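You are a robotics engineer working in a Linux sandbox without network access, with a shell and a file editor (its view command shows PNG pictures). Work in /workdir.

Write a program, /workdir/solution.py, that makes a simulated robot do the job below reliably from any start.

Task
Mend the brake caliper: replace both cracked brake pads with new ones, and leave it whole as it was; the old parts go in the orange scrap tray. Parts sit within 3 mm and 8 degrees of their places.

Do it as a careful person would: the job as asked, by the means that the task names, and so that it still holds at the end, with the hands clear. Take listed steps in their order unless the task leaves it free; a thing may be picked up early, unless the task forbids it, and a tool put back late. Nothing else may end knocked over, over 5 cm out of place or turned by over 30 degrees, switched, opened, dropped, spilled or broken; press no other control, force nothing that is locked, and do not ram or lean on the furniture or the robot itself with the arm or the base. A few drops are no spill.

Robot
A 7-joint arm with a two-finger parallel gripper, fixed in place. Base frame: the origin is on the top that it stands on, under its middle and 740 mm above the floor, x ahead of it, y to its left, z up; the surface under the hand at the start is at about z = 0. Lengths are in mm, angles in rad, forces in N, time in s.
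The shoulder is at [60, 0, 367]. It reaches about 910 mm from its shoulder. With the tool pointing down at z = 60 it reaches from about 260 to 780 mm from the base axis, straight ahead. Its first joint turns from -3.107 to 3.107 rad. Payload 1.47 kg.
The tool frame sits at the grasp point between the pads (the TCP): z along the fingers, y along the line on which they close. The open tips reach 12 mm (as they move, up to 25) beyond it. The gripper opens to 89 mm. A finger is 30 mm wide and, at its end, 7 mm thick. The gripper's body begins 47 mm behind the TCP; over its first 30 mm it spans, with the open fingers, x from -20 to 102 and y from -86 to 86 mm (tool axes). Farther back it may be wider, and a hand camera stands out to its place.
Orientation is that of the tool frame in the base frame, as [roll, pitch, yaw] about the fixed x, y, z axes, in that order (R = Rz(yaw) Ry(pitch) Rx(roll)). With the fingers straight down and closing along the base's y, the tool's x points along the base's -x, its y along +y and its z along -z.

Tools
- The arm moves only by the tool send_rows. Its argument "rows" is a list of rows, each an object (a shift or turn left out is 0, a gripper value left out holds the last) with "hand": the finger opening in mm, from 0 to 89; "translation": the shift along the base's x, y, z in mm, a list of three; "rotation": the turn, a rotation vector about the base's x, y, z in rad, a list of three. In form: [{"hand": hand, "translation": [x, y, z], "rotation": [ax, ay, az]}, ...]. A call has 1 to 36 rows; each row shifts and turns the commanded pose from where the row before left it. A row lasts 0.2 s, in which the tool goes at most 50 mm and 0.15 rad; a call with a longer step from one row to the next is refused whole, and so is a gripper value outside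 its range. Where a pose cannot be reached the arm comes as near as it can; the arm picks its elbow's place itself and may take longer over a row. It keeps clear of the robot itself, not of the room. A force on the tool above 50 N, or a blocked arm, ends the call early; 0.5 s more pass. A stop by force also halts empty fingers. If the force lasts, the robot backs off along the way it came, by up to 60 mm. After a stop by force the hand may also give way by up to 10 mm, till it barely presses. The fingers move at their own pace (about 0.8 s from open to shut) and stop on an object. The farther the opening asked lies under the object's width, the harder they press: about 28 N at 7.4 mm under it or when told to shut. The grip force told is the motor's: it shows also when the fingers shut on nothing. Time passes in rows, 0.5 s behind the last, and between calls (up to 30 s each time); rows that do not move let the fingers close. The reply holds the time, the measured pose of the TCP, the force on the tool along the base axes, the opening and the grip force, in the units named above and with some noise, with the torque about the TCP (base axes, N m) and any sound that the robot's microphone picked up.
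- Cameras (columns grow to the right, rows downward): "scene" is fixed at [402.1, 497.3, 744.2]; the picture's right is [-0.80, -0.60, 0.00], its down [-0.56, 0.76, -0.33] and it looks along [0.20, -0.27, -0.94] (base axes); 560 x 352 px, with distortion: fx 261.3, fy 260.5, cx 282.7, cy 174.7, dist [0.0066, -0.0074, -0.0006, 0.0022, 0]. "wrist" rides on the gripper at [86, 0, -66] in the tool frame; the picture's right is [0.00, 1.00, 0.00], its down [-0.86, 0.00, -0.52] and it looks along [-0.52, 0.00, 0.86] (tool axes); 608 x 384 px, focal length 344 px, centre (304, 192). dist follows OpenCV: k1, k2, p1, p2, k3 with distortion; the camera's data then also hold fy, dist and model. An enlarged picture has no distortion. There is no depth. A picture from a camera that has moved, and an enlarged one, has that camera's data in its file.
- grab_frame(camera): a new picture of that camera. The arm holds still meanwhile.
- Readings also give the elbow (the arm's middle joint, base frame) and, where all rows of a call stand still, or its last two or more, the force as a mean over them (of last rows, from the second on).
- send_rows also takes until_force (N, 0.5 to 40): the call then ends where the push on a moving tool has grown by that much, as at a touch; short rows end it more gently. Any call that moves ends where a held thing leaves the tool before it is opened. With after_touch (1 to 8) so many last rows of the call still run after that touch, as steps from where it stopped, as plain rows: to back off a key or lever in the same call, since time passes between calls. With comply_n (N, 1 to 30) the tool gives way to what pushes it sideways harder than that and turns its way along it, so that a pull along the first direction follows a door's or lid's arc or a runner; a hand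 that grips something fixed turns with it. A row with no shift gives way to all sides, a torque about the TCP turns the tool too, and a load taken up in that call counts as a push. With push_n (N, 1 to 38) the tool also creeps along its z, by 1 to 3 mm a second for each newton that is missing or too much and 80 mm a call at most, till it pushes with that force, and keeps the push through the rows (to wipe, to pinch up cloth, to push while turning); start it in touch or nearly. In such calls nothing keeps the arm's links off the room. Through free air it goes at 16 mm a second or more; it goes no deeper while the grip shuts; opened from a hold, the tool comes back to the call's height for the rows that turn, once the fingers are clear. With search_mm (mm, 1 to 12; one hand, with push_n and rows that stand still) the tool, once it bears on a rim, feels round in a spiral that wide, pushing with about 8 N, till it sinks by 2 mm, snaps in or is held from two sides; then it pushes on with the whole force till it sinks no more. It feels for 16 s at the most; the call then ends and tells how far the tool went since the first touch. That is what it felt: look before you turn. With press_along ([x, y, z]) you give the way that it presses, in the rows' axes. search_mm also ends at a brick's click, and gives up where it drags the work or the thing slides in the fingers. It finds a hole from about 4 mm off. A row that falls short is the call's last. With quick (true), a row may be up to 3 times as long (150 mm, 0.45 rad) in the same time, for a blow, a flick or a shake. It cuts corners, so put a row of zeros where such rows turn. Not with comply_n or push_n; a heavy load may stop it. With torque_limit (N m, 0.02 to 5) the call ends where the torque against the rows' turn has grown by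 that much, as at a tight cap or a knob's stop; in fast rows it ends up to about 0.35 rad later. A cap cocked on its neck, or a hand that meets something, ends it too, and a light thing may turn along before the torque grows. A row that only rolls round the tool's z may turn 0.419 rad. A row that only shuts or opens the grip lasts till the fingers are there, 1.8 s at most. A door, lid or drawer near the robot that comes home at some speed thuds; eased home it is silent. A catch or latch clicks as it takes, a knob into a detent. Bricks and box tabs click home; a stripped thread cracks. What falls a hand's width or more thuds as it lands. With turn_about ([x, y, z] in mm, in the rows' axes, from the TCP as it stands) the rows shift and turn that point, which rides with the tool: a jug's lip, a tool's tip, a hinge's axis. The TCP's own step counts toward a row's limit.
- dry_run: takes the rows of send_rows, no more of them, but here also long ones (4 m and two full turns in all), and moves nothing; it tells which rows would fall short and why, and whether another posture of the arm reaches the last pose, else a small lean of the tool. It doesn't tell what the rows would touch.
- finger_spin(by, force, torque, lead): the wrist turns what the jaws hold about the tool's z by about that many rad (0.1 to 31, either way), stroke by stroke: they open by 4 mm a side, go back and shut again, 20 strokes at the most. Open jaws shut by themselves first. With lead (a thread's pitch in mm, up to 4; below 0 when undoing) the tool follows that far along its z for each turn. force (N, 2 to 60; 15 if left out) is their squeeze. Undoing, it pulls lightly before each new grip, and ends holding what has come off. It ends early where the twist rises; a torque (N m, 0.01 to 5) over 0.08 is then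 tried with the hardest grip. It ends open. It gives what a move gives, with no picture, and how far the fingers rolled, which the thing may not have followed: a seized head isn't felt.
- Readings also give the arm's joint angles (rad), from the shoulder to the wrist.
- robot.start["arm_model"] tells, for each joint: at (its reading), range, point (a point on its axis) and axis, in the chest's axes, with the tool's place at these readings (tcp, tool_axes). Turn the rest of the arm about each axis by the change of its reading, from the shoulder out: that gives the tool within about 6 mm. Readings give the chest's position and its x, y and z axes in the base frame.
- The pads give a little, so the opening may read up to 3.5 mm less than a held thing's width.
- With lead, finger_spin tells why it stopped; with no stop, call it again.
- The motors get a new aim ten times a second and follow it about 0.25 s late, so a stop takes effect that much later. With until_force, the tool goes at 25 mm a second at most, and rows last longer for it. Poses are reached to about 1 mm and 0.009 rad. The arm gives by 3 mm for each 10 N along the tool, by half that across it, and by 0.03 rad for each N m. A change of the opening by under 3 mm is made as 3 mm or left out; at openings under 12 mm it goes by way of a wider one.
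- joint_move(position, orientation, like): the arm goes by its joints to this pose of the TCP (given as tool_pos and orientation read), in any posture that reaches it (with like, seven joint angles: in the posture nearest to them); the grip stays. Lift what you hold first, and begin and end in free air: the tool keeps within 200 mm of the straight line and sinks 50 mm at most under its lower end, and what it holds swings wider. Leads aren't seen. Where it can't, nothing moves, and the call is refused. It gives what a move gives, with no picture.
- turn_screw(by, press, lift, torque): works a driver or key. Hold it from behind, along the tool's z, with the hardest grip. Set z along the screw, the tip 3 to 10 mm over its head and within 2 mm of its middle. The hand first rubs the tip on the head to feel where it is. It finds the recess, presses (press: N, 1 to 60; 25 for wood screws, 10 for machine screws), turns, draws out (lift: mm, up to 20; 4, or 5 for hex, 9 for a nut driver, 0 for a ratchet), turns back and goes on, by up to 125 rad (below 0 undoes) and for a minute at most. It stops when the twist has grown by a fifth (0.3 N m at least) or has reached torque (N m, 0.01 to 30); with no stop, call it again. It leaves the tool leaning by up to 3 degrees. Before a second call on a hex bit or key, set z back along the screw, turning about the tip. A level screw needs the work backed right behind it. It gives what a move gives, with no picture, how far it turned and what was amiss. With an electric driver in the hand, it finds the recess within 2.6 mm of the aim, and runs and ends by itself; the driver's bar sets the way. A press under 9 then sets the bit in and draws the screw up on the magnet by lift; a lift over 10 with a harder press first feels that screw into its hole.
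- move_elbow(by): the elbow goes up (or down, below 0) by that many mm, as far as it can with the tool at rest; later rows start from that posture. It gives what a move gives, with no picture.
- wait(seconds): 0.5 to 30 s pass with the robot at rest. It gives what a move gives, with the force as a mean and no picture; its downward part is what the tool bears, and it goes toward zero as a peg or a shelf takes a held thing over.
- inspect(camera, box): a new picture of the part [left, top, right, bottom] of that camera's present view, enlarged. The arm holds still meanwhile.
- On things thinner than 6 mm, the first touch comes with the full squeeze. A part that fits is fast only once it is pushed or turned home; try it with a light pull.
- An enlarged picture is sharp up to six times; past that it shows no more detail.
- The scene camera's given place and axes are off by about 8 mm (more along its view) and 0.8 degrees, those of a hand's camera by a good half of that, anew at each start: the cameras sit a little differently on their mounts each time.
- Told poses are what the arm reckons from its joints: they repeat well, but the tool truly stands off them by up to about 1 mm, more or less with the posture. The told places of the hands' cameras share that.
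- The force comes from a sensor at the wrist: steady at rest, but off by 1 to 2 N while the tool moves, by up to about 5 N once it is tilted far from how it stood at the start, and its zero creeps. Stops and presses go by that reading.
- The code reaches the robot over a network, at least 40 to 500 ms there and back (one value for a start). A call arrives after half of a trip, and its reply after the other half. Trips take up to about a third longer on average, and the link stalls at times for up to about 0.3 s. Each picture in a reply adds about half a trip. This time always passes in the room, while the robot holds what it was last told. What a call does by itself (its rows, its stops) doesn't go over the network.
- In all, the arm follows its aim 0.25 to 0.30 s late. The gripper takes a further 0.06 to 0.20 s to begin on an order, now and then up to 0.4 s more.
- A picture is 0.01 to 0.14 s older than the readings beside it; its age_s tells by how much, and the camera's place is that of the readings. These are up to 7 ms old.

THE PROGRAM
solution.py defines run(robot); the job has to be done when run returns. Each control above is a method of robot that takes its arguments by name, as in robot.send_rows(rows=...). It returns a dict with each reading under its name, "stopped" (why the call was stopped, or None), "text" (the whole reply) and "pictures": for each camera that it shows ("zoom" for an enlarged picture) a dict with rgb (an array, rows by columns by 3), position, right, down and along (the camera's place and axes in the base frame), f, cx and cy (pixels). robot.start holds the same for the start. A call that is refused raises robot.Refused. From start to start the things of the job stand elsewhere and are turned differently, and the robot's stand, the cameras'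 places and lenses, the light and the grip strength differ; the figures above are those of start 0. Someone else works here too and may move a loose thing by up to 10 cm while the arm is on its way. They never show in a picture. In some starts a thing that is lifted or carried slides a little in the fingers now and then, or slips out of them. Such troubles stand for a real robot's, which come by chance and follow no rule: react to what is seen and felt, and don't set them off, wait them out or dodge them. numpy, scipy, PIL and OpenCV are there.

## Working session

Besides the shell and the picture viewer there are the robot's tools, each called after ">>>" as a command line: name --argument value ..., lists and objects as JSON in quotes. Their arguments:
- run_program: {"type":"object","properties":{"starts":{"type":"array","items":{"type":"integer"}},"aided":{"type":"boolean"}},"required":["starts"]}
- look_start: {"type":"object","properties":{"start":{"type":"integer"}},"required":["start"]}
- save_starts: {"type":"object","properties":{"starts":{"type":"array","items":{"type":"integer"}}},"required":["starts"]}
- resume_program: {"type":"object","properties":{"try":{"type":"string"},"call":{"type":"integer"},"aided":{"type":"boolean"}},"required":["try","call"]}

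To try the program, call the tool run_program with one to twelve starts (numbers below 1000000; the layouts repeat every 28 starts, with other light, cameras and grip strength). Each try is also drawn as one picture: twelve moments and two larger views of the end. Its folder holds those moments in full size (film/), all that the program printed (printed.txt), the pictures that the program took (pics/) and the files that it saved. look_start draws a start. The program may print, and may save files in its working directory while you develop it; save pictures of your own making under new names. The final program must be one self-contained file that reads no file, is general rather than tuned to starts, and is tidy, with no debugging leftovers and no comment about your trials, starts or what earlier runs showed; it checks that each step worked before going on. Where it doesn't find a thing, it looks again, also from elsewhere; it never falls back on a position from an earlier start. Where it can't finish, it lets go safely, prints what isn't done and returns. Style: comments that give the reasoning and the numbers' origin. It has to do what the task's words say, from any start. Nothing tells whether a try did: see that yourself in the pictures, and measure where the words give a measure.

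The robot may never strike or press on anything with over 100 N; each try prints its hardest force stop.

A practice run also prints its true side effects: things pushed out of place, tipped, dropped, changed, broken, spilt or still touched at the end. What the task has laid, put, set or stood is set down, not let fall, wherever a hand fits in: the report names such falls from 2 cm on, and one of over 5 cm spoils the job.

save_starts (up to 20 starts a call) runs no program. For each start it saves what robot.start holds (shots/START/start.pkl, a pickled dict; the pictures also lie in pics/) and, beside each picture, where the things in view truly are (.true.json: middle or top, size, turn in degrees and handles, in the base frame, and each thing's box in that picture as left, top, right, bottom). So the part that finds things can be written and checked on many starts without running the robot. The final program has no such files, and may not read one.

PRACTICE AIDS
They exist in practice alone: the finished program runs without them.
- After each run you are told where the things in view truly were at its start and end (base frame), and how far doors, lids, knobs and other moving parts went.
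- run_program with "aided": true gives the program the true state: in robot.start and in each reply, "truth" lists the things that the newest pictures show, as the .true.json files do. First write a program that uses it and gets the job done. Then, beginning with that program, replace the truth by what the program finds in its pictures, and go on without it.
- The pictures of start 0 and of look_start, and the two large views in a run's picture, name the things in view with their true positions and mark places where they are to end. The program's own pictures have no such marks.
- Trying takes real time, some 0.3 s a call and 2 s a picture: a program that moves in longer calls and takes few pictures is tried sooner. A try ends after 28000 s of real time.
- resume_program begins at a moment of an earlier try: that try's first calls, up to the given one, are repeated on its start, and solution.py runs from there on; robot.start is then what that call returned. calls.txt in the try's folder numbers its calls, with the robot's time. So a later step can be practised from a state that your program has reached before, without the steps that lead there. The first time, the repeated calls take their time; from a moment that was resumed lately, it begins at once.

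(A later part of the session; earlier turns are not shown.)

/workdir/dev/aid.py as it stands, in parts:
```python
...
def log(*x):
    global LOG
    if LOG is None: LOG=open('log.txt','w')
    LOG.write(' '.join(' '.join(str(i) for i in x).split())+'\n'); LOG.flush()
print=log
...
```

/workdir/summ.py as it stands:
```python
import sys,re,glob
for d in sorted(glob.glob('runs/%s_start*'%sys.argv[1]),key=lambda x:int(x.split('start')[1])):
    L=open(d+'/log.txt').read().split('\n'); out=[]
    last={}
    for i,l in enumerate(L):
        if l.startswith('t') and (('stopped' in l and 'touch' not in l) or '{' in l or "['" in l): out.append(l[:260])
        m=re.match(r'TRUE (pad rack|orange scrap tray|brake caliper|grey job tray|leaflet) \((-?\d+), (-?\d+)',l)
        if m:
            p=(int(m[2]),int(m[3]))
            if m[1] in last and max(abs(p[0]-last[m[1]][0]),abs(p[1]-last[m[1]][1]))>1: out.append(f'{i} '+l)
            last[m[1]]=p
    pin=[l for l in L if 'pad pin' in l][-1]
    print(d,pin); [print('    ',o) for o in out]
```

>>> run_program --starts '[0,4,5,6,7,8,9,10,11,12,13,14]' --aided true

```text
start 0: the program ran to its end; ended at 163 s after 106 calls; force stops 0; side effects: none; picture: runs/010_start0/film.png
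truly, at the start (base frame, mm): new brake pad middle [235.0, 201.0, 52.0], turned 0.0 degrees; new brake pad middle [235.0, 259.0, 52.0], turned 180.0 degrees; pad pin middle [420.0, 222.0, 90.0], turned 0.0 degrees; cracked brake pad middle [420.0, 223.0, 78.0], turned 0.0 degrees; cracked brake pad middle [420.0, 237.0, 78.0], turned 180.0 degrees; scrap top [605.0, 230.0, 8.0], turned 0.0 degrees; brake caliper middle [420.0, 230.0, 51.0], turned 0.0 degrees; grey job tray middle [420.0, 230.0, 6.0], turned 0.0 degrees; orange scrap tray middle [605.0, 230.0, 17.0], turned 0.0 degrees; pad rack middle [235.0, 230.0, 16.0], turned 0.0 degrees; adjuster nut middle [780.0, 36.0, 13.0], turned 0.0 degrees
truly, at the end (base frame, mm): new brake pad middle [420.0, 223.0, 78.0], turned 0.0 degrees; new brake pad middle [420.0, 237.0, 78.0], turned 180.0 degrees; pad pin middle [420.0, 222.0, 90.0], turned 0.0 degrees; cracked brake pad middle [606.0, 251.0, 13.0], turned 1.0 degrees; cracked brake pad middle [605.0, 202.0, 17.0], turned -180.0 degrees; scrap top [605.0, 230.0, 8.0], turned 0.0 degrees; brake caliper middle [420.0, 230.0, 51.0], turned 0.0 degrees; grey job tray middle [420.0, 230.0, 6.0], turned 0.0 degrees; pad rack middle [235.0, 230.0, 16.0], turned 0.0 degrees; orange scrap tray middle [605.0, 230.0, 17.0], turned 0.0 degrees; adjuster nut middle [780.0, 36.0, 13.0], turned 0.0 degrees; inner release ramp middle [806.0, 97.0, 12.0], turned 155.0 degrees; leaflet middle [501.0, 519.0, 133.0], turned 2.0 degrees

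start 4: the program ran to its end; ended at 180 s after 106 calls; force stops 0; side effects: none; picture: runs/010_start4/film.png
truly, at the start (base frame, mm): new brake pad middle [235.0, 201.0, 52.0], turned 0.0 degrees; new brake pad middle [235.0, 259.0, 52.0], turned 180.0 degrees; pad pin middle [420.0, 222.0, 90.0], turned 0.0 degrees; cracked brake pad middle [420.0, 223.0, 78.0], turned 0.0 degrees; cracked brake pad middle [420.0, 237.0, 78.0], turned 180.0 degrees; scrap top [605.0, 230.0, 8.0], turned 0.0 degrees; brake caliper middle [420.0, 230.0, 51.0], turned 0.0 degrees; pad rack middle [235.0, 230.0, 16.0], turned 0.0 degrees; grey job tray middle [420.0, 230.0, 6.0], turned 0.0 degrees; leaflet middle [429.0, 505.0, 133.0], turned 7.0 degrees; yellow cloth middle [8.0, 316.0, 23.0], its own corners [[-89.0, 282.0, 1.0], [9.0, 366.0, 1.0], [121.0, 286.0, 1.0], [87.0, 313.0, 19.0]], 18% lying open; orange scrap tray middle [605.0, 230.0, 17.0], turned 0.0 degrees
truly, at the end (base frame, mm): new brake pad middle [420.0, 223.0, 78.0], turned 0.0 degrees; new brake pad middle [420.0, 237.0, 78.0], turned -180.0 degrees; pad pin middle [420.0, 222.0, 90.0], turned 0.0 degrees; cracked brake pad middle [606.0, 250.0, 13.0], turned 1.0 degrees; cracked brake pad middle [606.0, 204.0, 17.0], turned -180.0 degrees; scrap top [605.0, 230.0, 8.0], turned 0.0 degrees; brake caliper middle [420.0, 230.0, 51.0], turned 0.0 degrees; grey job tray middle [420.0, 230.0, 6.0], turned 0.0 degrees; pad rack middle [235.0, 230.0, 16.0], turned 0.0 degrees; orange scrap tray middle [605.0, 230.0, 17.0], turned 0.0 degrees; adjuster nut middle [780.0, 36.0, 13.0], turned 0.0 degrees; leaflet middle [429.0, 505.0, 133.0], turned 7.0 degrees; inner release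 ramp middle [806.0, 97.0, 12.0], turned 155.0 degrees

start 5: the program ran to its end; ended at 163 s after 106 calls; force stops 0; side effects: none; picture: runs/010_start5/film.png
truly, at the start (base frame, mm): new brake pad middle [235.0, 201.0, 52.0], turned 0.0 degrees; new brake pad middle [235.0, 259.0, 52.0], turned 180.0 degrees; pad pin middle [420.0, 222.0, 90.0], turned 0.0 degrees; cracked brake pad middle [420.0, 223.0, 78.0], turned 0.0 degrees; cracked brake pad middle [420.0, 237.0, 78.0], turned 180.0 degrees; scrap top [605.0, 230.0, 8.0], turned 0.0 degrees; brake caliper middle [420.0, 230.0, 51.0], turned 0.0 degrees; grey job tray middle [420.0, 230.0, 6.0], turned 0.0 degrees
truly, at the end (base frame, mm): new brake pad middle [420.0, 223.0, 78.0], turned 0.0 degrees; new brake pad middle [420.0, 237.0, 78.0], turned -180.0 degrees; pad pin middle [420.0, 222.0, 90.0], turned 0.0 degrees; cracked brake pad middle [605.0, 251.0, 13.0], turned 1.0 degrees; cracked brake pad middle [605.0, 211.0, 17.0], turned -180.0 degrees; scrap top [605.0, 230.0, 8.0], turned 0.0 degrees; brake caliper middle [420.0, 230.0, 51.0], turned 0.0 degrees; grey job tray middle [420.0, 230.0, 6.0], turned 0.0 degrees; pad rack middle [235.0, 230.0, 16.0], turned 0.0 degrees; orange scrap tray middle [605.0, 230.0, 17.0], turned 0.0 degrees; leaflet middle [523.0, 516.0, 133.0], turned -12.0 degrees

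start 6: the program ran to its end; ended at 169 s after 106 calls; force stops 0; side effects: none; picture: runs/010_start6/film.png
truly, at the start (base frame, mm): new brake pad middle [235.0, 201.0, 52.0], turned 0.0 degrees; new brake pad middle [235.0, 259.0, 52.0], turned 180.0 degrees; pad pin middle [420.0, 222.0, 90.0], turned 0.0 degrees; cracked brake pad middle [420.0, 223.0, 78.0], turned 0.0 degrees; cracked brake pad middle [420.0, 237.0, 78.0], turned 180.0 degrees; scrap top [605.0, 230.0, 8.0], turned 0.0 degrees; brake caliper middle [420.0, 230.0, 51.0], turned 0.0 degrees; leaflet middle [499.0, 513.0, 133.0], turned -14.0 degrees; grey job tray middle [420.0, 230.0, 6.0], turned 0.0 degrees; orange scrap tray middle [605.0, 230.0, 17.0], turned 0.0 degrees; pad rack middle [235.0, 230.0, 16.0], turned 0.0 degrees
truly, at the end (base frame, mm): new brake pad middle [421.0, 223.0, 78.0], turned 0.0 degrees; new brake pad middle [420.0, 237.0, 78.0], turned -180.0 degrees; pad pin middle [420.0, 222.0, 90.0], turned 0.0 degrees; cracked brake pad middle [604.0, 250.0, 13.0], turned 0.0 degrees; cracked brake pad middle [604.0, 204.0, 17.0], turned -179.0 degrees; scrap top [605.0, 230.0, 8.0], turned 0.0 degrees; brake caliper middle [420.0, 230.0, 51.0], turned 0.0 degrees; grey job tray middle [420.0, 230.0, 6.0], turned 0.0 degrees; pad rack middle [235.0, 230.0, 16.0], turned 0.0 degrees; orange scrap tray middle [605.0, 230.0, 17.0], turned 0.0 degrees; adjuster nut middle [780.0, 36.0, 13.0], turned 0.0 degrees; inner release ramp middle [806.0, 97.0, 12.0], turned 155.0 degrees; leaflet middle [499.0, 513.0, 133.0], turned -14.0 degrees

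start 7: the program ran to its end; ended at 149 s after 106 calls; force stops 0; side effects: none; picture: runs/010_start7/film.png
truly, at the start (base frame, mm): new brake pad middle [235.0, 201.0, 52.0], turned 0.0 degrees; new brake pad middle [235.0, 259.0, 52.0], turned 180.0 degrees; pad pin middle [420.0, 222.0, 90.0], turned 0.0 degrees; cracked brake pad middle [420.0, 223.0, 78.0], turned 0.0 degrees; cracked brake pad middle [420.0, 237.0, 78.0], turned 180.0 degrees; scrap top [605.0, 230.0, 8.0], turned 0.0 degrees; brake caliper middle [420.0, 230.0, 51.0], turned 0.0 degrees; grey job tray middle [420.0, 230.0, 6.0], turned 0.0 degrees; pad rack middle [235.0, 230.0, 16.0], turned 0.0 degrees; orange scrap tray middle [605.0, 230.0, 17.0], turned 0.0 degrees; leaflet middle [407.0, 476.0, 133.0], turned 4.0 degrees
truly, at the end (base frame, mm): new brake pad middle [421.0, 223.0, 78.0], turned 0.0 degrees; new brake pad middle [421.0, 237.0, 78.0], turned 180.0 degrees; pad pin middle [420.0, 222.0, 90.0], turned 0.0 degrees; cracked brake pad middle [605.0, 249.0, 13.0], turned -1.0 degrees; cracked brake pad middle [606.0, 203.0, 17.0], turned -180.0 degrees; scrap top [605.0, 230.0, 8.0], turned 0.0 degrees; brake caliper middle [420.0, 230.0, 51.0], turned 0.0 degrees; grey job tray middle [420.0, 230.0, 6.0], turned 0.0 degrees; pad rack middle [235.0, 230.0, 16.0], turned 0.0 degrees; orange scrap tray middle [605.0, 230.0, 17.0], turned 0.0 degrees; leaflet middle [407.0, 476.0, 133.0], turned 4.0 degrees; adjuster nut middle [780.0, 36.0, 13.0], turned 0.0 degrees; inner release ramp middle [806.0, 97.0, 12.0], turned 155.0 degrees

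start 8: the program ran to its end; ended at 155 s after 106 calls; force stops 0; side effects: none; picture: runs/010_start8/film.png
truly, at the start (base frame, mm): new brake pad middle [235.0, 151.0, 52.0], turned 0.0 degrees; new brake pad middle [235.0, 209.0, 52.0], turned 180.0 degrees; pad pin middle [420.0, 172.0, 90.0], turned 0.0 degrees; cracked brake pad middle [420.0, 173.0, 78.0], turned 0.0 degrees; cracked brake pad middle [420.0, 187.0, 78.0], turned 180.0 degrees; scrap top [605.0, 180.0, 8.0], turned 0.0 degrees; leaflet middle [496.0, 463.0, 133.0], turned 15.0 degrees; brake caliper middle [420.0, 180.0, 51.0], turned 0.0 degrees; grey job tray middle [420.0, 180.0, 6.0], turned 0.0 degrees; pad rack middle [235.0, 180.0, 16.0], turned 0.0 degrees
truly, at the end (base frame, mm): new brake pad middle [421.0, 173.0, 78.0], turned 0.0 degrees; pad pin middle [420.0, 172.0, 90.0], turned 0.0 degrees; cracked brake pad middle [605.0, 199.0, 13.0], turned 0.0 degrees; cracked brake pad middle [606.0, 154.0, 17.0], turned 180.0 degrees; scrap top [605.0, 180.0, 8.0], turned 0.0 degrees; brake caliper middle [420.0, 180.0, 51.0], turned 0.0 degrees; grey job tray middle [420.0, 180.0, 6.0], turned 0.0 degrees; pad rack middle [235.0, 180.0, 16.0], turned 0.0 degrees; orange scrap tray middle [605.0, 180.0, 17.0], turned 0.0 degrees; adjuster nut middle [780.0, -14.0, 13.0], turned 0.0 degrees; inner release ramp middle [806.0, 47.0, 12.0], turned 155.0 degrees; leaflet middle [496.0, 463.0, 133.0], turned 15.0 degrees

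start 9: the program ran to its end; ended at 189 s after 106 calls; force stops 0; side effects: none; picture: runs/010_start9/film.png
truly, at the start (base frame, mm): new brake pad middle [235.0, 201.0, 52.0], turned 0.0 degrees; new brake pad middle [235.0, 259.0, 52.0], turned 180.0 degrees; pad pin middle [420.0, 222.0, 90.0], turned 0.0 degrees; cracked brake pad middle [420.0, 223.0, 78.0], turned 0.0 degrees; cracked brake pad middle [420.0, 237.0, 78.0], turned 180.0 degrees; scrap top [605.0, 230.0, 8.0], turned 0.0 degrees; pad rack middle [235.0, 230.0, 16.0], turned 0.0 degrees; brake caliper middle [420.0, 230.0, 51.0], turned 0.0 degrees; grey job tray middle [420.0, 230.0, 6.0], turned 0.0 degrees; leaflet middle [515.0, 498.0, 133.0], turned -3.0 degrees; yellow cloth middle [8.0, 316.0, 23.0], its own corners [[-89.0, 282.0, 1.0], [9.0, 366.0, 1.0], [121.0, 286.0, 1.0], [87.0, 313.0, 19.0]], 18% lying open; orange scrap tray middle [605.0, 230.0, 17.0], turned 0.0 degrees
truly, at the end (base frame, mm): new brake pad middle [420.0, 223.0, 78.0], turned 0.0 degrees; pad pin middle [420.0, 222.0, 90.0], turned 0.0 degrees; cracked brake pad middle [604.0, 249.0, 13.0], turned -1.0 degrees; cracked brake pad middle [604.0, 211.0, 17.0], turned -180.0 degrees; scrap top [605.0, 230.0, 8.0], turned 0.0 degrees; brake caliper middle [420.0, 230.0, 51.0], turned 0.0 degrees; grey job tray middle [420.0, 230.0, 6.0], turned 0.0 degrees; pad rack middle [235.0, 230.0, 16.0], turned 0.0 degrees; orange scrap tray middle [605.0, 230.0, 17.0], turned 0.0 degrees; leaflet middle [515.0, 498.0, 133.0], turned -3.0 degrees; inner release ramp middle [806.0, 97.0, 12.0], turned 155.0 degrees

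start 10: the program ran to its end; ended at 143 s after 106 calls; force stops 0; side effects: none; picture: runs/010_start10/film.png
truly, at the start (base frame, mm): new brake pad middle [185.0, 201.0, 52.0], turned 0.0 degrees; new brake pad middle [185.0, 259.0, 52.0], turned 180.0 degrees; pad pin middle [370.0, 222.0, 90.0], turned 0.0 degrees; cracked brake pad middle [370.0, 223.0, 78.0], turned 0.0 degrees; cracked brake pad middle [370.0, 237.0, 78.0], turned 180.0 degrees; scrap top [555.0, 230.0, 8.0], turned 0.0 degrees; brake caliper middle [370.0, 230.0, 51.0], turned 0.0 degrees; orange scrap tray middle [555.0, 230.0, 17.0], turned 0.0 degrees; grey job tray middle [370.0, 230.0, 6.0], turned 0.0 degrees; adjuster nut middle [730.0, 36.0, 13.0], turned 0.0 degrees; inner release ramp middle [756.0, 97.0, 12.0], turned 155.0 degrees; pad rack middle [185.0, 230.0, 16.0], turned 0.0 degrees
truly, at the end (base frame, mm): new brake pad middle [370.0, 223.0, 78.0], turned 0.0 degrees; new brake pad middle [370.0, 237.0, 78.0], turned -180.0 degrees; pad pin middle [370.0, 222.0, 90.0], turned 0.0 degrees; cracked brake pad middle [555.0, 248.0, 13.0], turned -1.0 degrees; cracked brake pad middle [555.0, 204.0, 17.0], turned -180.0 degrees; scrap top [555.0, 230.0, 8.0], turned 0.0 degrees; brake caliper middle [370.0, 230.0, 51.0], turned 0.0 degrees; grey job tray middle [370.0, 230.0, 6.0], turned 0.0 degrees; pad rack middle [185.0, 230.0, 16.0], turned 0.0 degrees; orange scrap tray middle [555.0, 230.0, 17.0], turned 0.0 degrees; leaflet middle [412.0, 463.0, 133.0], turned -6.0 degrees; adjuster nut middle [730.0, 36.0, 13.0], turned 0.0 degrees; inner release ramp middle [756.0, 97.0, 12.0], turned 155.0 degrees

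start 11: the program ran to its end; ended at 139 s after 106 calls; force stops 0; side effects: none; picture: runs/010_start11/film.png
truly, at the start (base frame, mm): new brake pad middle [235.0, 201.0, 52.0], turned 0.0 degrees; new brake pad middle [235.0, 259.0, 52.0], turned 180.0 degrees; pad pin middle [420.0, 222.0, 90.0], turned 0.0 degrees; cracked brake pad middle [420.0, 223.0, 78.0], turned 0.0 degrees; cracked brake pad middle [420.0, 237.0, 78.0], turned 180.0 degrees; scrap top [605.0, 230.0, 8.0], turned 0.0 degrees; brake caliper middle [420.0, 230.0, 51.0], turned 0.0 degrees; orange scrap tray middle [605.0, 230.0, 17.0], turned 0.0 degrees; grey job tray middle [420.0, 230.0, 6.0], turned 0.0 degrees; adjuster nut middle [780.0, 36.0, 13.0], turned 0.0 degrees
truly, at the end (base frame, mm): new brake pad middle [420.0, 223.0, 78.0], turned 0.0 degrees; pad pin middle [420.0, 204.0, 90.0], turned 0.0 degrees; cracked brake pad middle [603.0, 249.0, 13.0], turned -2.0 degrees; cracked brake pad middle [421.0, 237.0, 78.0], turned -180.0 degrees; scrap top [605.0, 230.0, 8.0], turned 0.0 degrees; brake caliper middle [420.0, 230.0, 51.0], turned 0.0 degrees; grey job tray middle [420.0, 230.0, 6.0], turned 0.0 degrees; pad rack middle [235.0, 230.0, 16.0], turned 0.0 degrees; orange scrap tray middle [605.0, 230.0, 17.0], turned 0.0 degrees; adjuster nut middle [780.0, 36.0, 13.0], turned 0.0 degrees; leaflet middle [473.0, 499.0, 133.0], turned -15.0 degrees; inner release ramp middle [806.0, 97.0, 12.0], turned 155.0 degrees

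start 12: the program ran to its end; ended at 184 s after 106 calls; force stops 0; side effects: none; picture: runs/010_start12/film.png
truly, at the start (base frame, mm): new brake pad middle [235.0, 201.0, 52.0], turned 0.0 degrees; new brake pad middle [235.0, 259.0, 52.0], turned 180.0 degrees; pad pin middle [420.0, 222.0, 90.0], turned 0.0 degrees; cracked brake pad middle [420.0, 223.0, 78.0], turned 0.0 degrees; cracked brake pad middle [420.0, 237.0, 78.0], turned 180.0 degrees; scrap top [605.0, 230.0, 8.0], turned 0.0 degrees; brake caliper middle [420.0, 230.0, 51.0], turned 0.0 degrees; grey job tray middle [420.0, 230.0, 6.0], turned 0.0 degrees; orange scrap tray middle [605.0, 230.0, 17.0], turned 0.0 degrees; adjuster nut middle [780.0, 36.0, 13.0], turned 0.0 degrees; pad rack middle [235.0, 230.0, 16.0], turned 0.0 degrees
truly, at the end (base frame, mm): new brake pad middle [421.0, 223.0, 78.0], turned 0.0 degrees; new brake pad middle [421.0, 237.0, 78.0], turned -180.0 degrees; pad pin middle [420.0, 222.0, 90.0], turned 0.0 degrees; cracked brake pad middle [606.0, 250.0, 13.0], turned 0.0 degrees; cracked brake pad middle [605.0, 207.0, 17.0], turned 180.0 degrees; scrap top [605.0, 230.0, 8.0], turned 0.0 degrees; brake caliper middle [420.0, 230.0, 51.0], turned 0.0 degrees; grey job tray middle [420.0, 230.0, 6.0], turned 0.0 degrees; pad rack middle [235.0, 230.0, 16.0], turned 0.0 degrees; orange scrap tray middle [605.0, 230.0, 17.0], turned 0.0 degrees; leaflet middle [413.0, 483.0, 133.0], turned -13.0 degrees; adjuster nut middle [780.0, 36.0, 13.0], turned 0.0 degrees; inner release ramp middle [806.0, 97.0, 12.0], turned 155.0 degrees

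start 13: the program ran to its end; ended at 158 s after 106 calls; force stops 0; side effects: none; picture: runs/010_start13/film.png
truly, at the start (base frame, mm): new brake pad middle [235.0, 201.0, 52.0], turned 0.0 degrees; new brake pad middle [235.0, 259.0, 52.0], turned 180.0 degrees; pad pin middle [420.0, 222.0, 90.0], turned 0.0 degrees; cracked brake pad middle [420.0, 223.0, 78.0], turned 0.0 degrees; cracked brake pad middle [420.0, 237.0, 78.0], turned 180.0 degrees; scrap top [605.0, 230.0, 8.0], turned 0.0 degrees; yellow cloth middle [8.0, 316.0, 23.0], its own corners [[-89.0, 282.0, 1.0], [9.0, 366.0, 1.0], [121.0, 286.0, 1.0], [87.0, 313.0, 19.0]], 18% lying open; pad rack middle [235.0, 230.0, 16.0], turned 0.0 degrees; leaflet middle [460.0, 438.0, 133.0], turned 0.0 degrees; brake caliper middle [420.0, 230.0, 51.0], turned 0.0 degrees
truly, at the end (base frame, mm): new brake pad middle [420.0, 223.0, 78.0], turned 0.0 degrees; new brake pad middle [420.0, 237.0, 78.0], turned -180.0 degrees; pad pin middle [420.0, 222.0, 90.0], turned 0.0 degrees; cracked brake pad middle [605.0, 250.0, 13.0], turned 0.0 degrees; cracked brake pad middle [605.0, 204.0, 17.0], turned -180.0 degrees; scrap top [605.0, 230.0, 8.0], turned 0.0 degrees; brake caliper middle [420.0, 230.0, 51.0], turned 0.0 degrees; grey job tray middle [420.0, 230.0, 6.0], turned 0.0 degrees; pad rack middle [235.0, 230.0, 16.0], turned 0.0 degrees; orange scrap tray middle [605.0, 230.0, 17.0], turned 0.0 degrees; leaflet middle [460.0, 438.0, 133.0], turned 0.0 degrees; adjuster nut middle [780.0, 36.0, 13.0], turned 0.0 degrees; inner release ramp middle [806.0, 97.0, 12.0], turned 155.0 degrees

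start 14: the program ran to its end; ended at 140 s after 106 calls; force stops 0; side effects: none; picture: runs/010_start14/film.png
truly, at the start (base frame, mm): new brake pad middle [235.0, 151.0, 52.0], turned 0.0 degrees; new brake pad middle [235.0, 209.0, 52.0], turned 180.0 degrees; pad pin middle [420.0, 172.0, 90.0], turned 0.0 degrees; cracked brake pad middle [420.0, 173.0, 78.0], turned 0.0 degrees; cracked brake pad middle [420.0, 187.0, 78.0], turned 180.0 degrees; scrap top [605.0, 180.0, 8.0], turned 0.0 degrees; brake caliper middle [420.0, 180.0, 51.0], turned 0.0 degrees; grey job tray middle [420.0, 180.0, 6.0], turned 0.0 degrees; orange scrap tray middle [605.0, 180.0, 17.0], turned 0.0 degrees; pad rack middle [235.0, 180.0, 16.0], turned 0.0 degrees; leaflet middle [369.0, 407.0, 133.0], turned -6.0 degrees
truly, at the end (base frame, mm): new brake pad middle [420.0, 173.0, 78.0], turned 0.0 degrees; new brake pad middle [238.0, 170.0, 30.0], turned 170.0 degrees; pad pin middle [420.0, 172.0, 90.0], turned 0.0 degrees; cracked brake pad middle [606.0, 198.0, 13.0], turned 1.0 degrees; cracked brake pad middle [420.0, 187.0, 78.0], turned -180.0 degrees; scrap top [605.0, 180.0, 8.0], turned 0.0 degrees; brake caliper middle [420.0, 180.0, 51.0], turned 0.0 degrees; grey job tray middle [420.0, 180.0, 6.0], turned 0.0 degrees; pad rack middle [235.0, 181.0, 16.0], turned 0.0 degrees; orange scrap tray middle [605.0, 180.0, 17.0], turned 0.0 degrees; leaflet middle [369.0, 407.0, 133.0], turned -6.0 degrees; adjuster nut middle [780.0, -14.0, 13.0], turned 0.0 degrees; inner release ramp middle [806.0, 47.0, 12.0], turned 155.0 degrees
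```

```bash
cd /workdir; python3 summ.py 010
```

```text
runs/010_start0 TRUE pad pin (0, -8, 90) 0 90
runs/010_start4 TRUE pad pin (0, -8, 90) 0 90
runs/010_start5 TRUE pad pin (0, -8, 90) 0 90
runs/010_start6 TRUE pad pin (0, -8, 90) 0 90
runs/010_start7 TRUE pad pin (0, -8, 90) 0 90
runs/010_start8 TRUE pad pin (0, -8, 90) 0 90
runs/010_start9 TRUE pad pin (0, -8, 90) 0 90
runs/010_start10 TRUE pad pin (0, -8, 90) 0 90
runs/010_start11 TRUE pad pin (0, -26, 90) 0 92
     t 62.2 [ 0. 14. 160.] [ -0.3 14.2 150.3] F [-0.1 0. -0.4] T [ 0. -0.02 0. ] op 0.0 20.2 stopped in row 6: the held thing left the tool; the commanded pose is now the measured one
runs/010_start12 TRUE pad pin (0, -8, 90) 0 90
runs/010_start13 TRUE pad pin (0, -8, 90) 0 90
runs/010_start14 TRUE pad pin (0, -8, 90) 0 90
     t 62.0 [ 0. 14. 160.] [ -0.2 13.9 149.1] F [-0.2 0. 0.1] T [ 0. -0.05 -0.02] op 0.0 22.6 stopped in row 6: the held thing left the tool; the commanded pose is now the measured one
     t112.5 [-185. 35. 205.] [-185.3 34.5 203.8] F [-0.1 -0.3 -0.3] T [ 0.04 -0.02 -0.01] op 0.0 19.8 stopped in row 4: the held thing left the tool; the commanded pose is now the measured one
```

```bash
cd /workdir/runs; for s in 11 14; do grep -B5 -A5 'left the' 010_start$s/log.txt | cut -c1-110|grep -v ^q; echo; done; for s in 8 9; do grep 'new brake' 010_start$s/log.txt | tail -3; done
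cat > ../slide.py <<'E'
import sys,re,glob,numpy as np
# report in-hand slides: pad centre relative to the TCP while the tool is upright
for d in sorted(glob.glob('/workdir/runs/%s_start*'%sys.argv[1])):
    L=open(d+'/log.txt').read().split('\n'); out=[]; cur=None; ref=None
    for l in L:
        m=re.match(r't ?([\d.]+) \[(.*?)\] \[(.*?)\].* op ([\d.]+) ([\d.]+)',l)
        if m:
            cur=(float(m[1]),np.array(m[3].split(),float),float(m[4]),float(m[5]))
            if not(20<cur[2]<30 and cur[3]>10): cur=None; ref=None
        m=re.match(r'TRUE (new|cracked) brake pad \((.*)\) (\d+) (\d+)',l)
        if m and cur:
            r=np.array(m[2].split(','),float)-cur[1]
            if np.linalg.norm(r[:2])<18 and cur[1][2]>112 and int(m[4])<40:
                v=np.r_[r,int(m[4])]
                if ref is not None and abs(v-ref).max()>2.4: out.append((cur[0],m[1],(v-ref).round(0).tolist()))
                ref=v
    print(d[-8:],out)
E
python3 ../slide.py 010; python3 ../slide.py 009
```

```text
t 55.2 [ 0. 14. 200.] [ 0.1 13.5 199.8] F [ 0. -0.4 -0.2] T [ 0.09 0.01 -0.01] op 38.3 0.1
t 56.4 [ 0. 14. 150.] [ 0.5 14.1 149.3] F [ 0. -0.6 -0.2] T [ 0.09 0. -0.01] op 38.3 0.0
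t 58.6 [ 0. 14. 110.] [ 0. 13.7 109.8] F [0.2 0.1 0. ] T [-0.01 0.03 -0.01] op 38.3 0.1
t 60.2 [ 0. 14. 110.] [ 0. 13.8 110. ] F [0.1 0. 0.2] T [ 0.01 -0.01 0. ] op 26.1 28.1
t 62.2 [ 0. 14. 160.] [ -0.3 14.2 150.3] F [-0.1 0. -0.4] T [ 0. -0.02 0. ] op 0.0 20.2 stopped in row 6: the 
t 63.6 [ 0. 14. 205.] [ -0.5 14.1 205.4] F [-0.2 -0.2 0. ] T [ 0.05 0.02 -0.01] op 0.0 20.2
t 65.4 [185. -20. 205.] [185. -19.9 204.5] F [ 0.2 -0.2 -0.1] T [0.03 0.03 0. ] op 0.0 20.0
t 66.6 [185. -20. 205.] [184.8 -19.5 204.7] F [ 0.2 -0.3 -0. ] T [0.06 0.04 0. ] op 0.0 19.5
t 69.2 [185. -45.4 103.5] [185.2 -45.5 103.6] F [ 0.5 -0.2 -0.7] T [0.06 0.13 0.11] op 0.0 19.9

t 55.1 [ 0. 14. 200.] [ -0.1 14.4 199.8] F [ 0.1 -0.1 -0.1] T [ 0.03 0. -0.02] op 38.5 0.0
t 56.2 [ 0. 14. 150.] [ 0.3 14.2 149.3] F [-0.2 0. 0.1] T [ 0. -0.03 0. ] op 38.5 0.1
t 58.4 [ 0. 14. 110.] [ 0.3 14.3 109.9] F [ 0.1 -0.1 0.1] T [0.01 0.01 0. ] op 38.5 0.0
t 60.0 [ 0. 14. 110.] [ 0.3 14.2 110. ] F [0.1 0. 0.1] T [-0.01 0.06 0. ] op 25.9 28.1
t 62.0 [ 0. 14. 160.] [ -0.2 13.9 149.1] F [-0.2 0. 0.1] T [ 0. -0.05 -0.02] op 0.0 22.6 stopped in row 6: the
t 63.4 [ 0. 14. 205.] [ 0.3 13.7 205.3] F [-0.2 -0.3 0.2] T [ 0.02 0.01 -0.01] op 0.0 22.9
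t 65.0 [185. -20. 205.] [185.6 -20.6 205. ] F [-0.1 0.1 0. ] T [-0.02 -0.03 -0.01] op 0.0 22.7
t 66.2 [185. -20. 205.] [185.4 -20.2 205.2] F [-0.2 0. -0. ] T [-0.02 -0.02 -0.01] op 0.0 22.6
t 69.3 [185. -45.4 103.5] [185. -45.5 103.6] F [-0.4 0.6 -0.8] T [ 0.06 -0.03 -0.06] op 0.0 23.1
--
t106.1 [-185. 35. 125.] [-185.3 34.8 125.4] F [0.4 0.1 0.3] T [0. 0.04 0. ] op 40.2 0.1
t108.3 [-185. 35. 84.] [-185.1 34.7 83.4] F [-0.1 0. 0. ] T [ 0. -0.03 -0.01] op 40.2 0.1
t109.9 [-185. 35. 84.] [-185.1 34.7 83.5] F [0. 0.1 0.2] T [0.03 0. 0. ] op 25.9 27.6
t111.3 [-185. 35. 114.] [-184.8 34.6 114. ] F [ 0.1 0.1 -1.5] T [-0.01 0. -0.01] op 25.9 27.9
TRUE new brake pad (-185, 29, 82) 180 2
t112.5 [-185. 35. 205.] [-185.3 34.5 203.8] F [-0.1 -0.3 -0.3] T [ 0.04 -0.02 -0.01] op 0.0 19.8 stopped in ro
TRUE new brake pad (-182, -10, 30) 170 96
TRUE pad rack (-185, 1, 16) 0 0
t114.0 [ 0. 14. 205.] [ 0. 13.9 204.8] F [0. 0.2 0. ] T [-0.04 -0.02 0. ] op 0.0 19.7
t115.2 [ 0. 14. 205.] [ -0.2 14. 204.8] F [-0.1 0.2 -0. ] T [-0.04 -0.02 -0.01] op 0.0 19.5

TRUE new brake pad (1, 7, 173) 180 2
TRUE new brake pad (0, 6, 142) 180 1
TRUE new brake pad (1, 7, 78) 180 2
TRUE new brake pad (0, 7, 142) 180 1
TRUE new brake pad (-1, 7, 142) 180 1
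TRUE new brake pad (-1, 7, 78) 180 1
0_start0 []
_start10 []
_start11 [(120.2, 'cracked', [2.0, -1.0, -80.0, 0.0])]
_start12 []
_start13 [(127.5, 'new', [-0.0, 1.0, -6.0, 1.0])]
_start14 []
0_start4 []
0_start5 [(129.8, 'new', [-0.0, 1.0, -7.0, 1.0])]
0_start6 []
0_start7 []
0_start8 []
0_start9 []
_start15 [(114.5, 'new', [-0.0, -1.0, 0.0, 3.0])]
9_start2 []
_start23 [(106.2, 'new', [-0.0, 1.0, 0.0, -3.0])]
9_start3 []
```

```bash
mkdir -p /workdir/src; cd /workdir; cat > src/10_geometry.py <<'E'
import cv2
import numpy as np
from scipy.spatial import ConvexHull
from scipy.spatial.transform import Rotation

X, Y, Z = np.eye(3)


class Trouble(Exception):
    """A step that could not be done, even after trying again."""


# ---------------------------------------------------------------- poses (4 x 4, mm)

def pose(position=(0, 0, 0), rotation=np.eye(3)):
    T = np.eye(4)
    T[:3, :3], T[:3, 3] = rotation, position
    return T


def shift(x, y, z):
    return pose((x, y, z))


def turn(axis, degrees, about=(0, 0, 0)):
    R = Rotation.from_rotvec(np.radians(degrees) * np.asarray(axis, float)).as_matrix()
    return pose(about - R @ about, R)


def nudge(six):
    """The pose of a shift (three numbers) and a rotation vector (three more)."""
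    return pose(six[:3], cv2.Rodrigues(np.array(six[3:], float))[0])


def inverse(T):
    return pose(-T[:3, :3].T @ T[:3, 3], T[:3, :3].T)


def apply(T, points):
    return np.asarray(points, float) @ T[:3, :3].T + T[:3, 3]


def difference(A, B):
    """Shift and rotation vector, in base axes, that lead from pose A to pose B."""
    return B[:3, 3] - A[:3, 3], Rotation.from_matrix(B[:3, :3] @ A[:3, :3].T).as_rotvec()


def apart(A, B, point=(0, 0, 0)):
    """How far two poses of one thing differ: mm at the given point of it, and degrees."""
    return (np.linalg.norm(apply(A, point) - apply(B, point)),
            np.degrees(np.linalg.norm(difference(A, B)[1])))


def unit(v):
    return v / np.linalg.norm(v, axis=-1, keepdims=True)


# ---------------------------------------------------------------- shapes

class Prism:
    """A convex outline drawn out along one axis, with sample points on its edges."""

    def __init__(self, outline, axis, ends, spacing=2.0):
        outline = np.array(outline, float)
        n = len(outline)
        self.corners = np.vstack([np.insert(outline, axis, end, axis=1) for end in ends])
        self.planes = np.unique(ConvexHull(self.corners).equations.round(6), axis=0)
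        self.middle = self.corners.mean(axis=0)
        pairs = [(k + i, k + (i + 1) % n) for k in (0, n) for i in range(n)]
        pairs += [(i, i + n) for i in range(n)]
        samples = []
        for a, b in self.corners[np.array(pairs)] if spacing else ():
            faces = np.argsort(-self.heights((a + b) / 2))[:2]
            count = max(1, round(np.linalg.norm(b - a) / spacing))
            samples += [[a + (b - a) * (i + 0.5) / count, unit(b - a), *self.planes[faces, :3]]
                        for i in range(count)]
        # Each sample: its place, the edge's direction, the normals of the two faces beside it.
        self.samples = np.array(samples).reshape(-1, 4, 3)

    def heights(self, points):
        return points @ self.planes[:, :3].T + self.planes[:, 3]

    def distance(self, points):
        """Distance from the prism (a little under it off the corners); negative inside."""
        return self.heights(points).max(axis=-1)

    def hides(self, eye, points, grow):
        """Which of the lines of sight from eye to points pass through the prism."""
        at_eye, at_points = self.heights(eye) - grow, self.heights(points) - grow
        rise = at_points - at_eye
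        crossing = -at_eye / np.where(np.abs(rise) < 1e-9, 1e-9, rise)
        enters = np.where(rise <= -1e-9, crossing, 0).max(axis=1).clip(min=0)
        leaves = np.where(rise > -1e-9, crossing, 1).min(axis=1).clip(max=1)
        return enters < leaves


def box(xs, ys, zs, spacing=2.0):
    return Prism([(xs[0], ys[0]), (xs[1], ys[0]), (xs[1], ys[1]), (xs[0], ys[1])], 2, zs, spacing)


def chamfered(half, low, high, cut_low, cut_high):
    """Outline of a rectangle, +-half by low..high, with its corners cut off."""
    right = [(half - cut_low, low), (half, low + cut_low), (half, high - cut_high), (half - cut_high, high)]
    return list(dict.fromkeys(right + [(-u, v) for u, v in reversed(right)]))


def circle(u, v, radius, sides=16):
    return [(u + radius * np.cos(a), v + radius * np.sin(a)) for a in np.arange(sides) * 2 * np.pi / sides]


E
cat > src/30_vision.py <<'E'
# ---------------------------------------------------------------- fitting shapes to pictures

class View:
    """A picture with its camera; `mount` corrects the told camera pose, in the camera's frame."""

    def __init__(self, picture, mount=np.eye(4), tool=None):
        self.rgb = np.asarray(picture["rgb"], np.uint8)
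        # The root evens out the contrast between lit and shaded parts.
        self.smooth = cv2.GaussianBlur(np.sqrt(self.rgb.astype(np.float32) + 8) * 16, (0, 0), 0.7)
        axes = np.column_stack([picture["right"], picture["down"], picture["along"]])
        self.told = pose(picture["position"], Rotation.from_matrix(axes).as_matrix())
        self.focal = np.array([picture["f"], picture.get("fy", picture["f"])])
        self.centre = np.array([picture["cx"], picture["cy"]]) - 0.5
        self.size = np.array(self.rgb.shape[1::-1])
        self.mount, self.tool = mount, tool
        self.screens = []  # (shape, pose) of what blocks this view alone: fingers, a held pad

    @property
    def camera(self):
        return self.told @ self.mount

    def project(self, points):
        p = apply(inverse(self.camera), points)
        return p[..., :2] / p[..., 2:].clip(min=1) * self.focal + self.centre

    def rays(self, pixels):
        flat = (np.asarray(pixels, float) - self.centre) / self.focal
        return unit(np.insert(flat, 2, 1, axis=-1)) @ self.camera[:3, :3].T

    def on_level(self, pixels, z):
        """Where the pixels' lines of sight meet the height z."""
        eye, rays = self.camera[:3, 3], self.rays(pixels)
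        return eye + rays * (z - eye[2]) / rays[..., 2:].clip(max=-1e-3)

    def shows(self, pixels, margin=3):
        return ((pixels > margin) & (pixels < self.size - 1 - margin)).all(axis=-1)

    def unhidden(self, points, things):
        """Which points no thing hides. Screens are grown by 2 mm, as their place is less sure."""
        free = self.shows(self.project(points))
        for grow, group in ((-0.15, things), (2.0, self.screens)):
            for shape, place in group:
                back = inverse(place)
                eye, local = apply(back, self.camera[:3, 3]), apply(back, points)
                for prism in shape:
                    free[free] = ~prism.hides(eye, local[free], grow)
        return free


def read(image, pixels):
    pixels = np.asarray(pixels, np.float32)
    return cv2.remap(image, pixels[..., 0], pixels[..., 1], cv2.INTER_LINEAR, borderMode=cv2.BORDER_REPLICATE)


def match_edges(view, shape, place, others, reach):
    """Pairs the visible edge samples with the best step in colour within `reach` pixels.

    Gives the samples (in the thing's frame), the edges' normals in the picture, the pixels
    found, and whether the step there was clear of the grain.
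    """
    samples = np.concatenate([prism.samples for prism in shape])
    to_eye = unit(apply(inverse(place), view.camera[:3, 3]) - samples[:, 0])
    facing = np.einsum("nij,nj->ni", samples[:, 2:], to_eye)
    outline = (facing.max(axis=1) > 0) & (facing.min(axis=1) <= 0)
    # A crease counts where it is sharp and neither of its faces is seen almost edge-on.
    crease = (facing.min(axis=1) > 0.25) & ((samples[:, 2] * samples[:, 3]).sum(axis=1) < 0.5)
    samples = samples[outline | crease]
    # A point just outside the edge is tested, which also drops seams between two prisms.
    outside = samples[:, 0] + 0.4 * unit(samples[:, 2] + samples[:, 3])
    samples = samples[view.unhidden(apply(place, outside), [(shape, place), *others])]
    if not len(samples):
        return np.zeros((0, 3)), np.zeros((0, 2)), np.zeros((0, 2)), np.zeros(0, bool)
    pixels = view.project(apply(place, samples[:, 0]))
    along = unit(view.project(apply(place, samples[:, 0] + 0.1 * samples[:, 1])) - pixels + 1e-9)
    normals = along[:, ::-1] * (1, -1)
    offsets = np.arange(-reach - 1, reach + 1.01, 0.5)
    lines = pixels[:, None] + offsets[:, None] * normals[:, None]
    profile = sum(read(view.smooth, lines + k * along[:, None]) for k in (-1, 0, 1)) / 3
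    step = np.linalg.norm(profile[:, 2:] - profile[:, :-2], axis=2)
    before, here, after = step[:, :-2], step[:, 1:-1], step[:, 2:]
    peaks = np.where((here >= before) & (here > after), here, 0)
    best = (np.sqrt(peaks) * np.exp(-0.5 * (offsets[2:-2] / (0.8 * reach)) ** 2)).argmax(axis=1)
    before, here, after, peak = (a[np.arange(len(best)), best] for a in (before, here, after, peaks))
    between = (0.25 * (after - before) / (2 * here - before - after + 1e-6)).clip(-0.25, 0.25)
    return samples[:, 0], normals, pixels + (offsets[2:-2][best] + between)[:, None] * normals, peak > 4


def misses(view, place, matches):
    points, normals, found, _ = matches
    return ((view.project(apply(place, points)) - found) * normals).sum(axis=1)


def agreement(views, shape, place, others=()):
    """The share of a thing's visible edges that the pictures bear out within a pixel."""
    hits = []
    for view in views:
        matches = match_edges(view, shape, place, others, 3)
        hits.extend(matches[3] & (np.abs(misses(view, place, matches)) < 1))
    return np.sum(hits) / max(len(hits), 20)


ON_BENCH = (30, 30, 1e-3, 1e-6, 1e-6, 0.3)  # leeway (mm, rad) of a thing that stands flat
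FREE = (10, 10, 10, 0.2, 0.2, 0.2)
MOUNT_LEEWAY = (4, 4, 5, 0.008, 0.008, 0.008)  # the hand camera's stated mounting error


def fit(views, shape, place, leeway, others=(), reaches=(8, 6, 4, 3, 2, 2), calibrate=False):
    """Draws a thing's pose, and with `calibrate` the camera's mount, onto the pictures' edges."""
    stiffness = 1 / np.square([*leeway, *(MOUNT_LEEWAY if calibrate else [1e-6] * 6)])
    moved = np.zeros(12)
    for reach in reaches:
        found = [match_edges(view, shape, place, others, reach) for view in views]
        for cutoff in (1.5 * reach, reach, 0.7 * reach):
            normal, gradient = np.diag(stiffness), stiffness * moved
            for view, matches in zip(views, found):
                points, normals, _, clear = matches
                miss = misses(view, place, matches)
                into_camera = inverse(view.camera) @ place
                p = apply(into_camera, points)
                across = normals * view.focal / p[:, 2:]
                by_camera = np.column_stack([across, -(across * p[:, :2]).sum(axis=1) / p[:, 2]])
                by_thing = by_camera @ into_camera[:3, :3]
                J = np.hstack([by_thing, np.cross(points, by_thing), -by_camera, -np.cross(p, by_camera)])
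                weight = clear * (1 - (miss / cutoff) ** 2).clip(min=0) ** 2  # Tukey's weights
                normal = normal + J.T @ (J * weight[:, None])
                gradient = gradient + J.T @ (miss * weight)
            change = -np.linalg.solve(normal, gradient)
            moved += change
            place = place @ nudge(change[:6])
            for view in views if calibrate else ():
                view.mount = view.mount @ nudge(change[6:])
    return place


E
cat > dev/util.py <<'E'
import pickle,glob,os,sys,time
for f in sorted(glob.glob('/workdir/src/*.py')): exec(compile(open(f).read(),f,'exec'))
np.set_printoptions(precision=2,suppress=True,linewidth=170)
def load(d,n,mount=np.eye(4)):
    pic,r=pickle.load(open(f'{d}/{n}.pkl','rb'))
    v=View(pic,mount,pose(r['tool_pos'],Rotation.from_euler('xyz',r['orientation']).as_matrix()) if 'tool_pos' in r else None); v.r=r
    return v
def kitpose(d):
    if not os.path.exists(d+'/kit.pkl'): return shift(420,230,0)
    C,y=pickle.load(open(d+'/kit.pkl','rb')); return pose(C)@turn(Z,np.degrees(y))
def six(T): d,r=difference(np.eye(4),T); return np.r_[d,np.degrees(r)]
def draw(v,things,k=2,crop=None,others=()):
    im=cv2.resize(v.rgb,None,fx=k,fy=k,interpolation=cv2.INTER_CUBIC)[...,::-1].copy()
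    im=(255*(im/255.)**0.75).astype(np.uint8)
    for i,(s,p) in enumerate(things):
        m=match_edges(v,s,p,things[:i]+things[i+1:]+list(others),3)
        ok=m[3]&(abs(misses(v,p,m))<1)
        for q,o in zip(v.project(apply(p,m[0])),ok):
            cv2.circle(im,tuple(np.round(((q+.5)*k-.5)*16).astype(int)),16,(0,255,0) if o else (255,0,255),-1,cv2.LINE_AA,4)
    return im if crop is None else im[crop[1]*k:crop[3]*k,crop[0]*k:crop[2]*k]
def sheet(ims,cols,out='/workdir/m.png'):
    h=max(i.shape[0] for i in ims); w=max(i.shape[1] for i in ims)
    W=np.zeros((h*-(-len(ims)//cols),w*cols,3),np.uint8)
    for n,i in enumerate(ims): W[n//cols*h:n//cols*h+i.shape[0],n%cols*w:n%cols*w+i.shape[1]]=i
    cv2.imwrite(out,W)
E
cat > dev/m1.py <<'E'
exec(open('/workdir/dev/util.py').read())
P=dict(pz=14,px=100,py=70,hx=52,h0=30,h1=80,hc=8,hcl=8,y0=13,y1=31,er=8,ey=31,cx=17,cz=57,cr=17,cy=40,bx=36,dx=58,dy=20,dz=32,
  pw=35,ph=40,pc=5,tw=13,tc=5,th=80,lw=32,l0=3,l1=37,lc=4,lt=8,bt=2,hr=8,hl=-31,sr=2.5)
def cal(P):
    g=type('o',(),P)
    S=[box((-g.px,g.px),(-g.py,g.py),(4,g.pz),4),box((-g.dx,g.dx),(-g.dy,g.dy),(g.pz,g.dz),3)]
    for s in (-1,1):
        S+=[Prism(chamfered(g.hx,g.h0,g.h1,g.hcl,g.hc),1,(s*g.y0,s*g.y1),3),
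            Prism([(s*g.bx,g.h0),(s*(g.hx-g.hcl),g.h0),(s*g.hx,g.h0+g.hcl),(s*g.hx,g.h1-g.hc),(s*(g.hx-g.hc),g.h1),(s*g.bx,g.h1)],1,(-g.y0,g.y0),3),
            Prism(circle(0,90,g.er)[:9]+[(-g.er,g.h1),(g.er,g.h1)],1,(s*g.y0,s*g.ey))]
        S+=[Prism(circle(t*g.cx,g.cz,g.cr,24),1,(s*g.y1,s*g.cy),4) for t in(-1,1)]
    return S
def pad(P):
    g=type('o',(),P)
    return [Prism(chamfered(g.pw,0,g.ph,g.pc,g.pc),1,(-g.bt,g.bt)),Prism(chamfered(g.tw,g.ph,g.th,0,g.tc),1,(-g.bt,g.bt)),Prism(chamfered(g.lw,g.l0,g.l1,g.lc,g.lc),1,(g.bt,g.lt))]
def pin(P):
    g=type('o',(),P)
    return [Prism(circle(0,0,g.hr),1,(-50,g.hl)),Prism(circle(0,0,g.sr),1,(g.hl,33))]
if __name__=='__main__':
    d='/workdir/runs/005_start1'; K=kitpose(d)
    vs=[load(d,n) for n in('c0','c0b','c1','c2','c3','r0')]
    S=cal(P)
    K2=fit(vs,S[:1],K,[1e-3]*3+[1e-6]*3,[(S[1:],K)],(12,8,6,4,3,2,2),True); print(six(vs[0].mount),agreement(vs,S[:1],K2,[(S[1:],K)]))
    th=[(S,K),(pad(P),K@shift(0,-10,38)),(pad(P),K@turn(Z,180)@shift(0,-10,38)),(pin(P),K@shift(0,0,90))]
    sheet([draw(load(d,n,vs[0].mount),th,1) for n in('c0bz2','c1z2','c2z2','c3z2','c1','c3')],2)
    print(vs[0].r.keys())
E
python3 dev/m1.py
```

```text
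[-0.7  -1.75 12.31 -0.06  0.16 -0.07] 0.8913362701908958
dict_keys(['stopped', 'text', 'taken', 'truth'])
```

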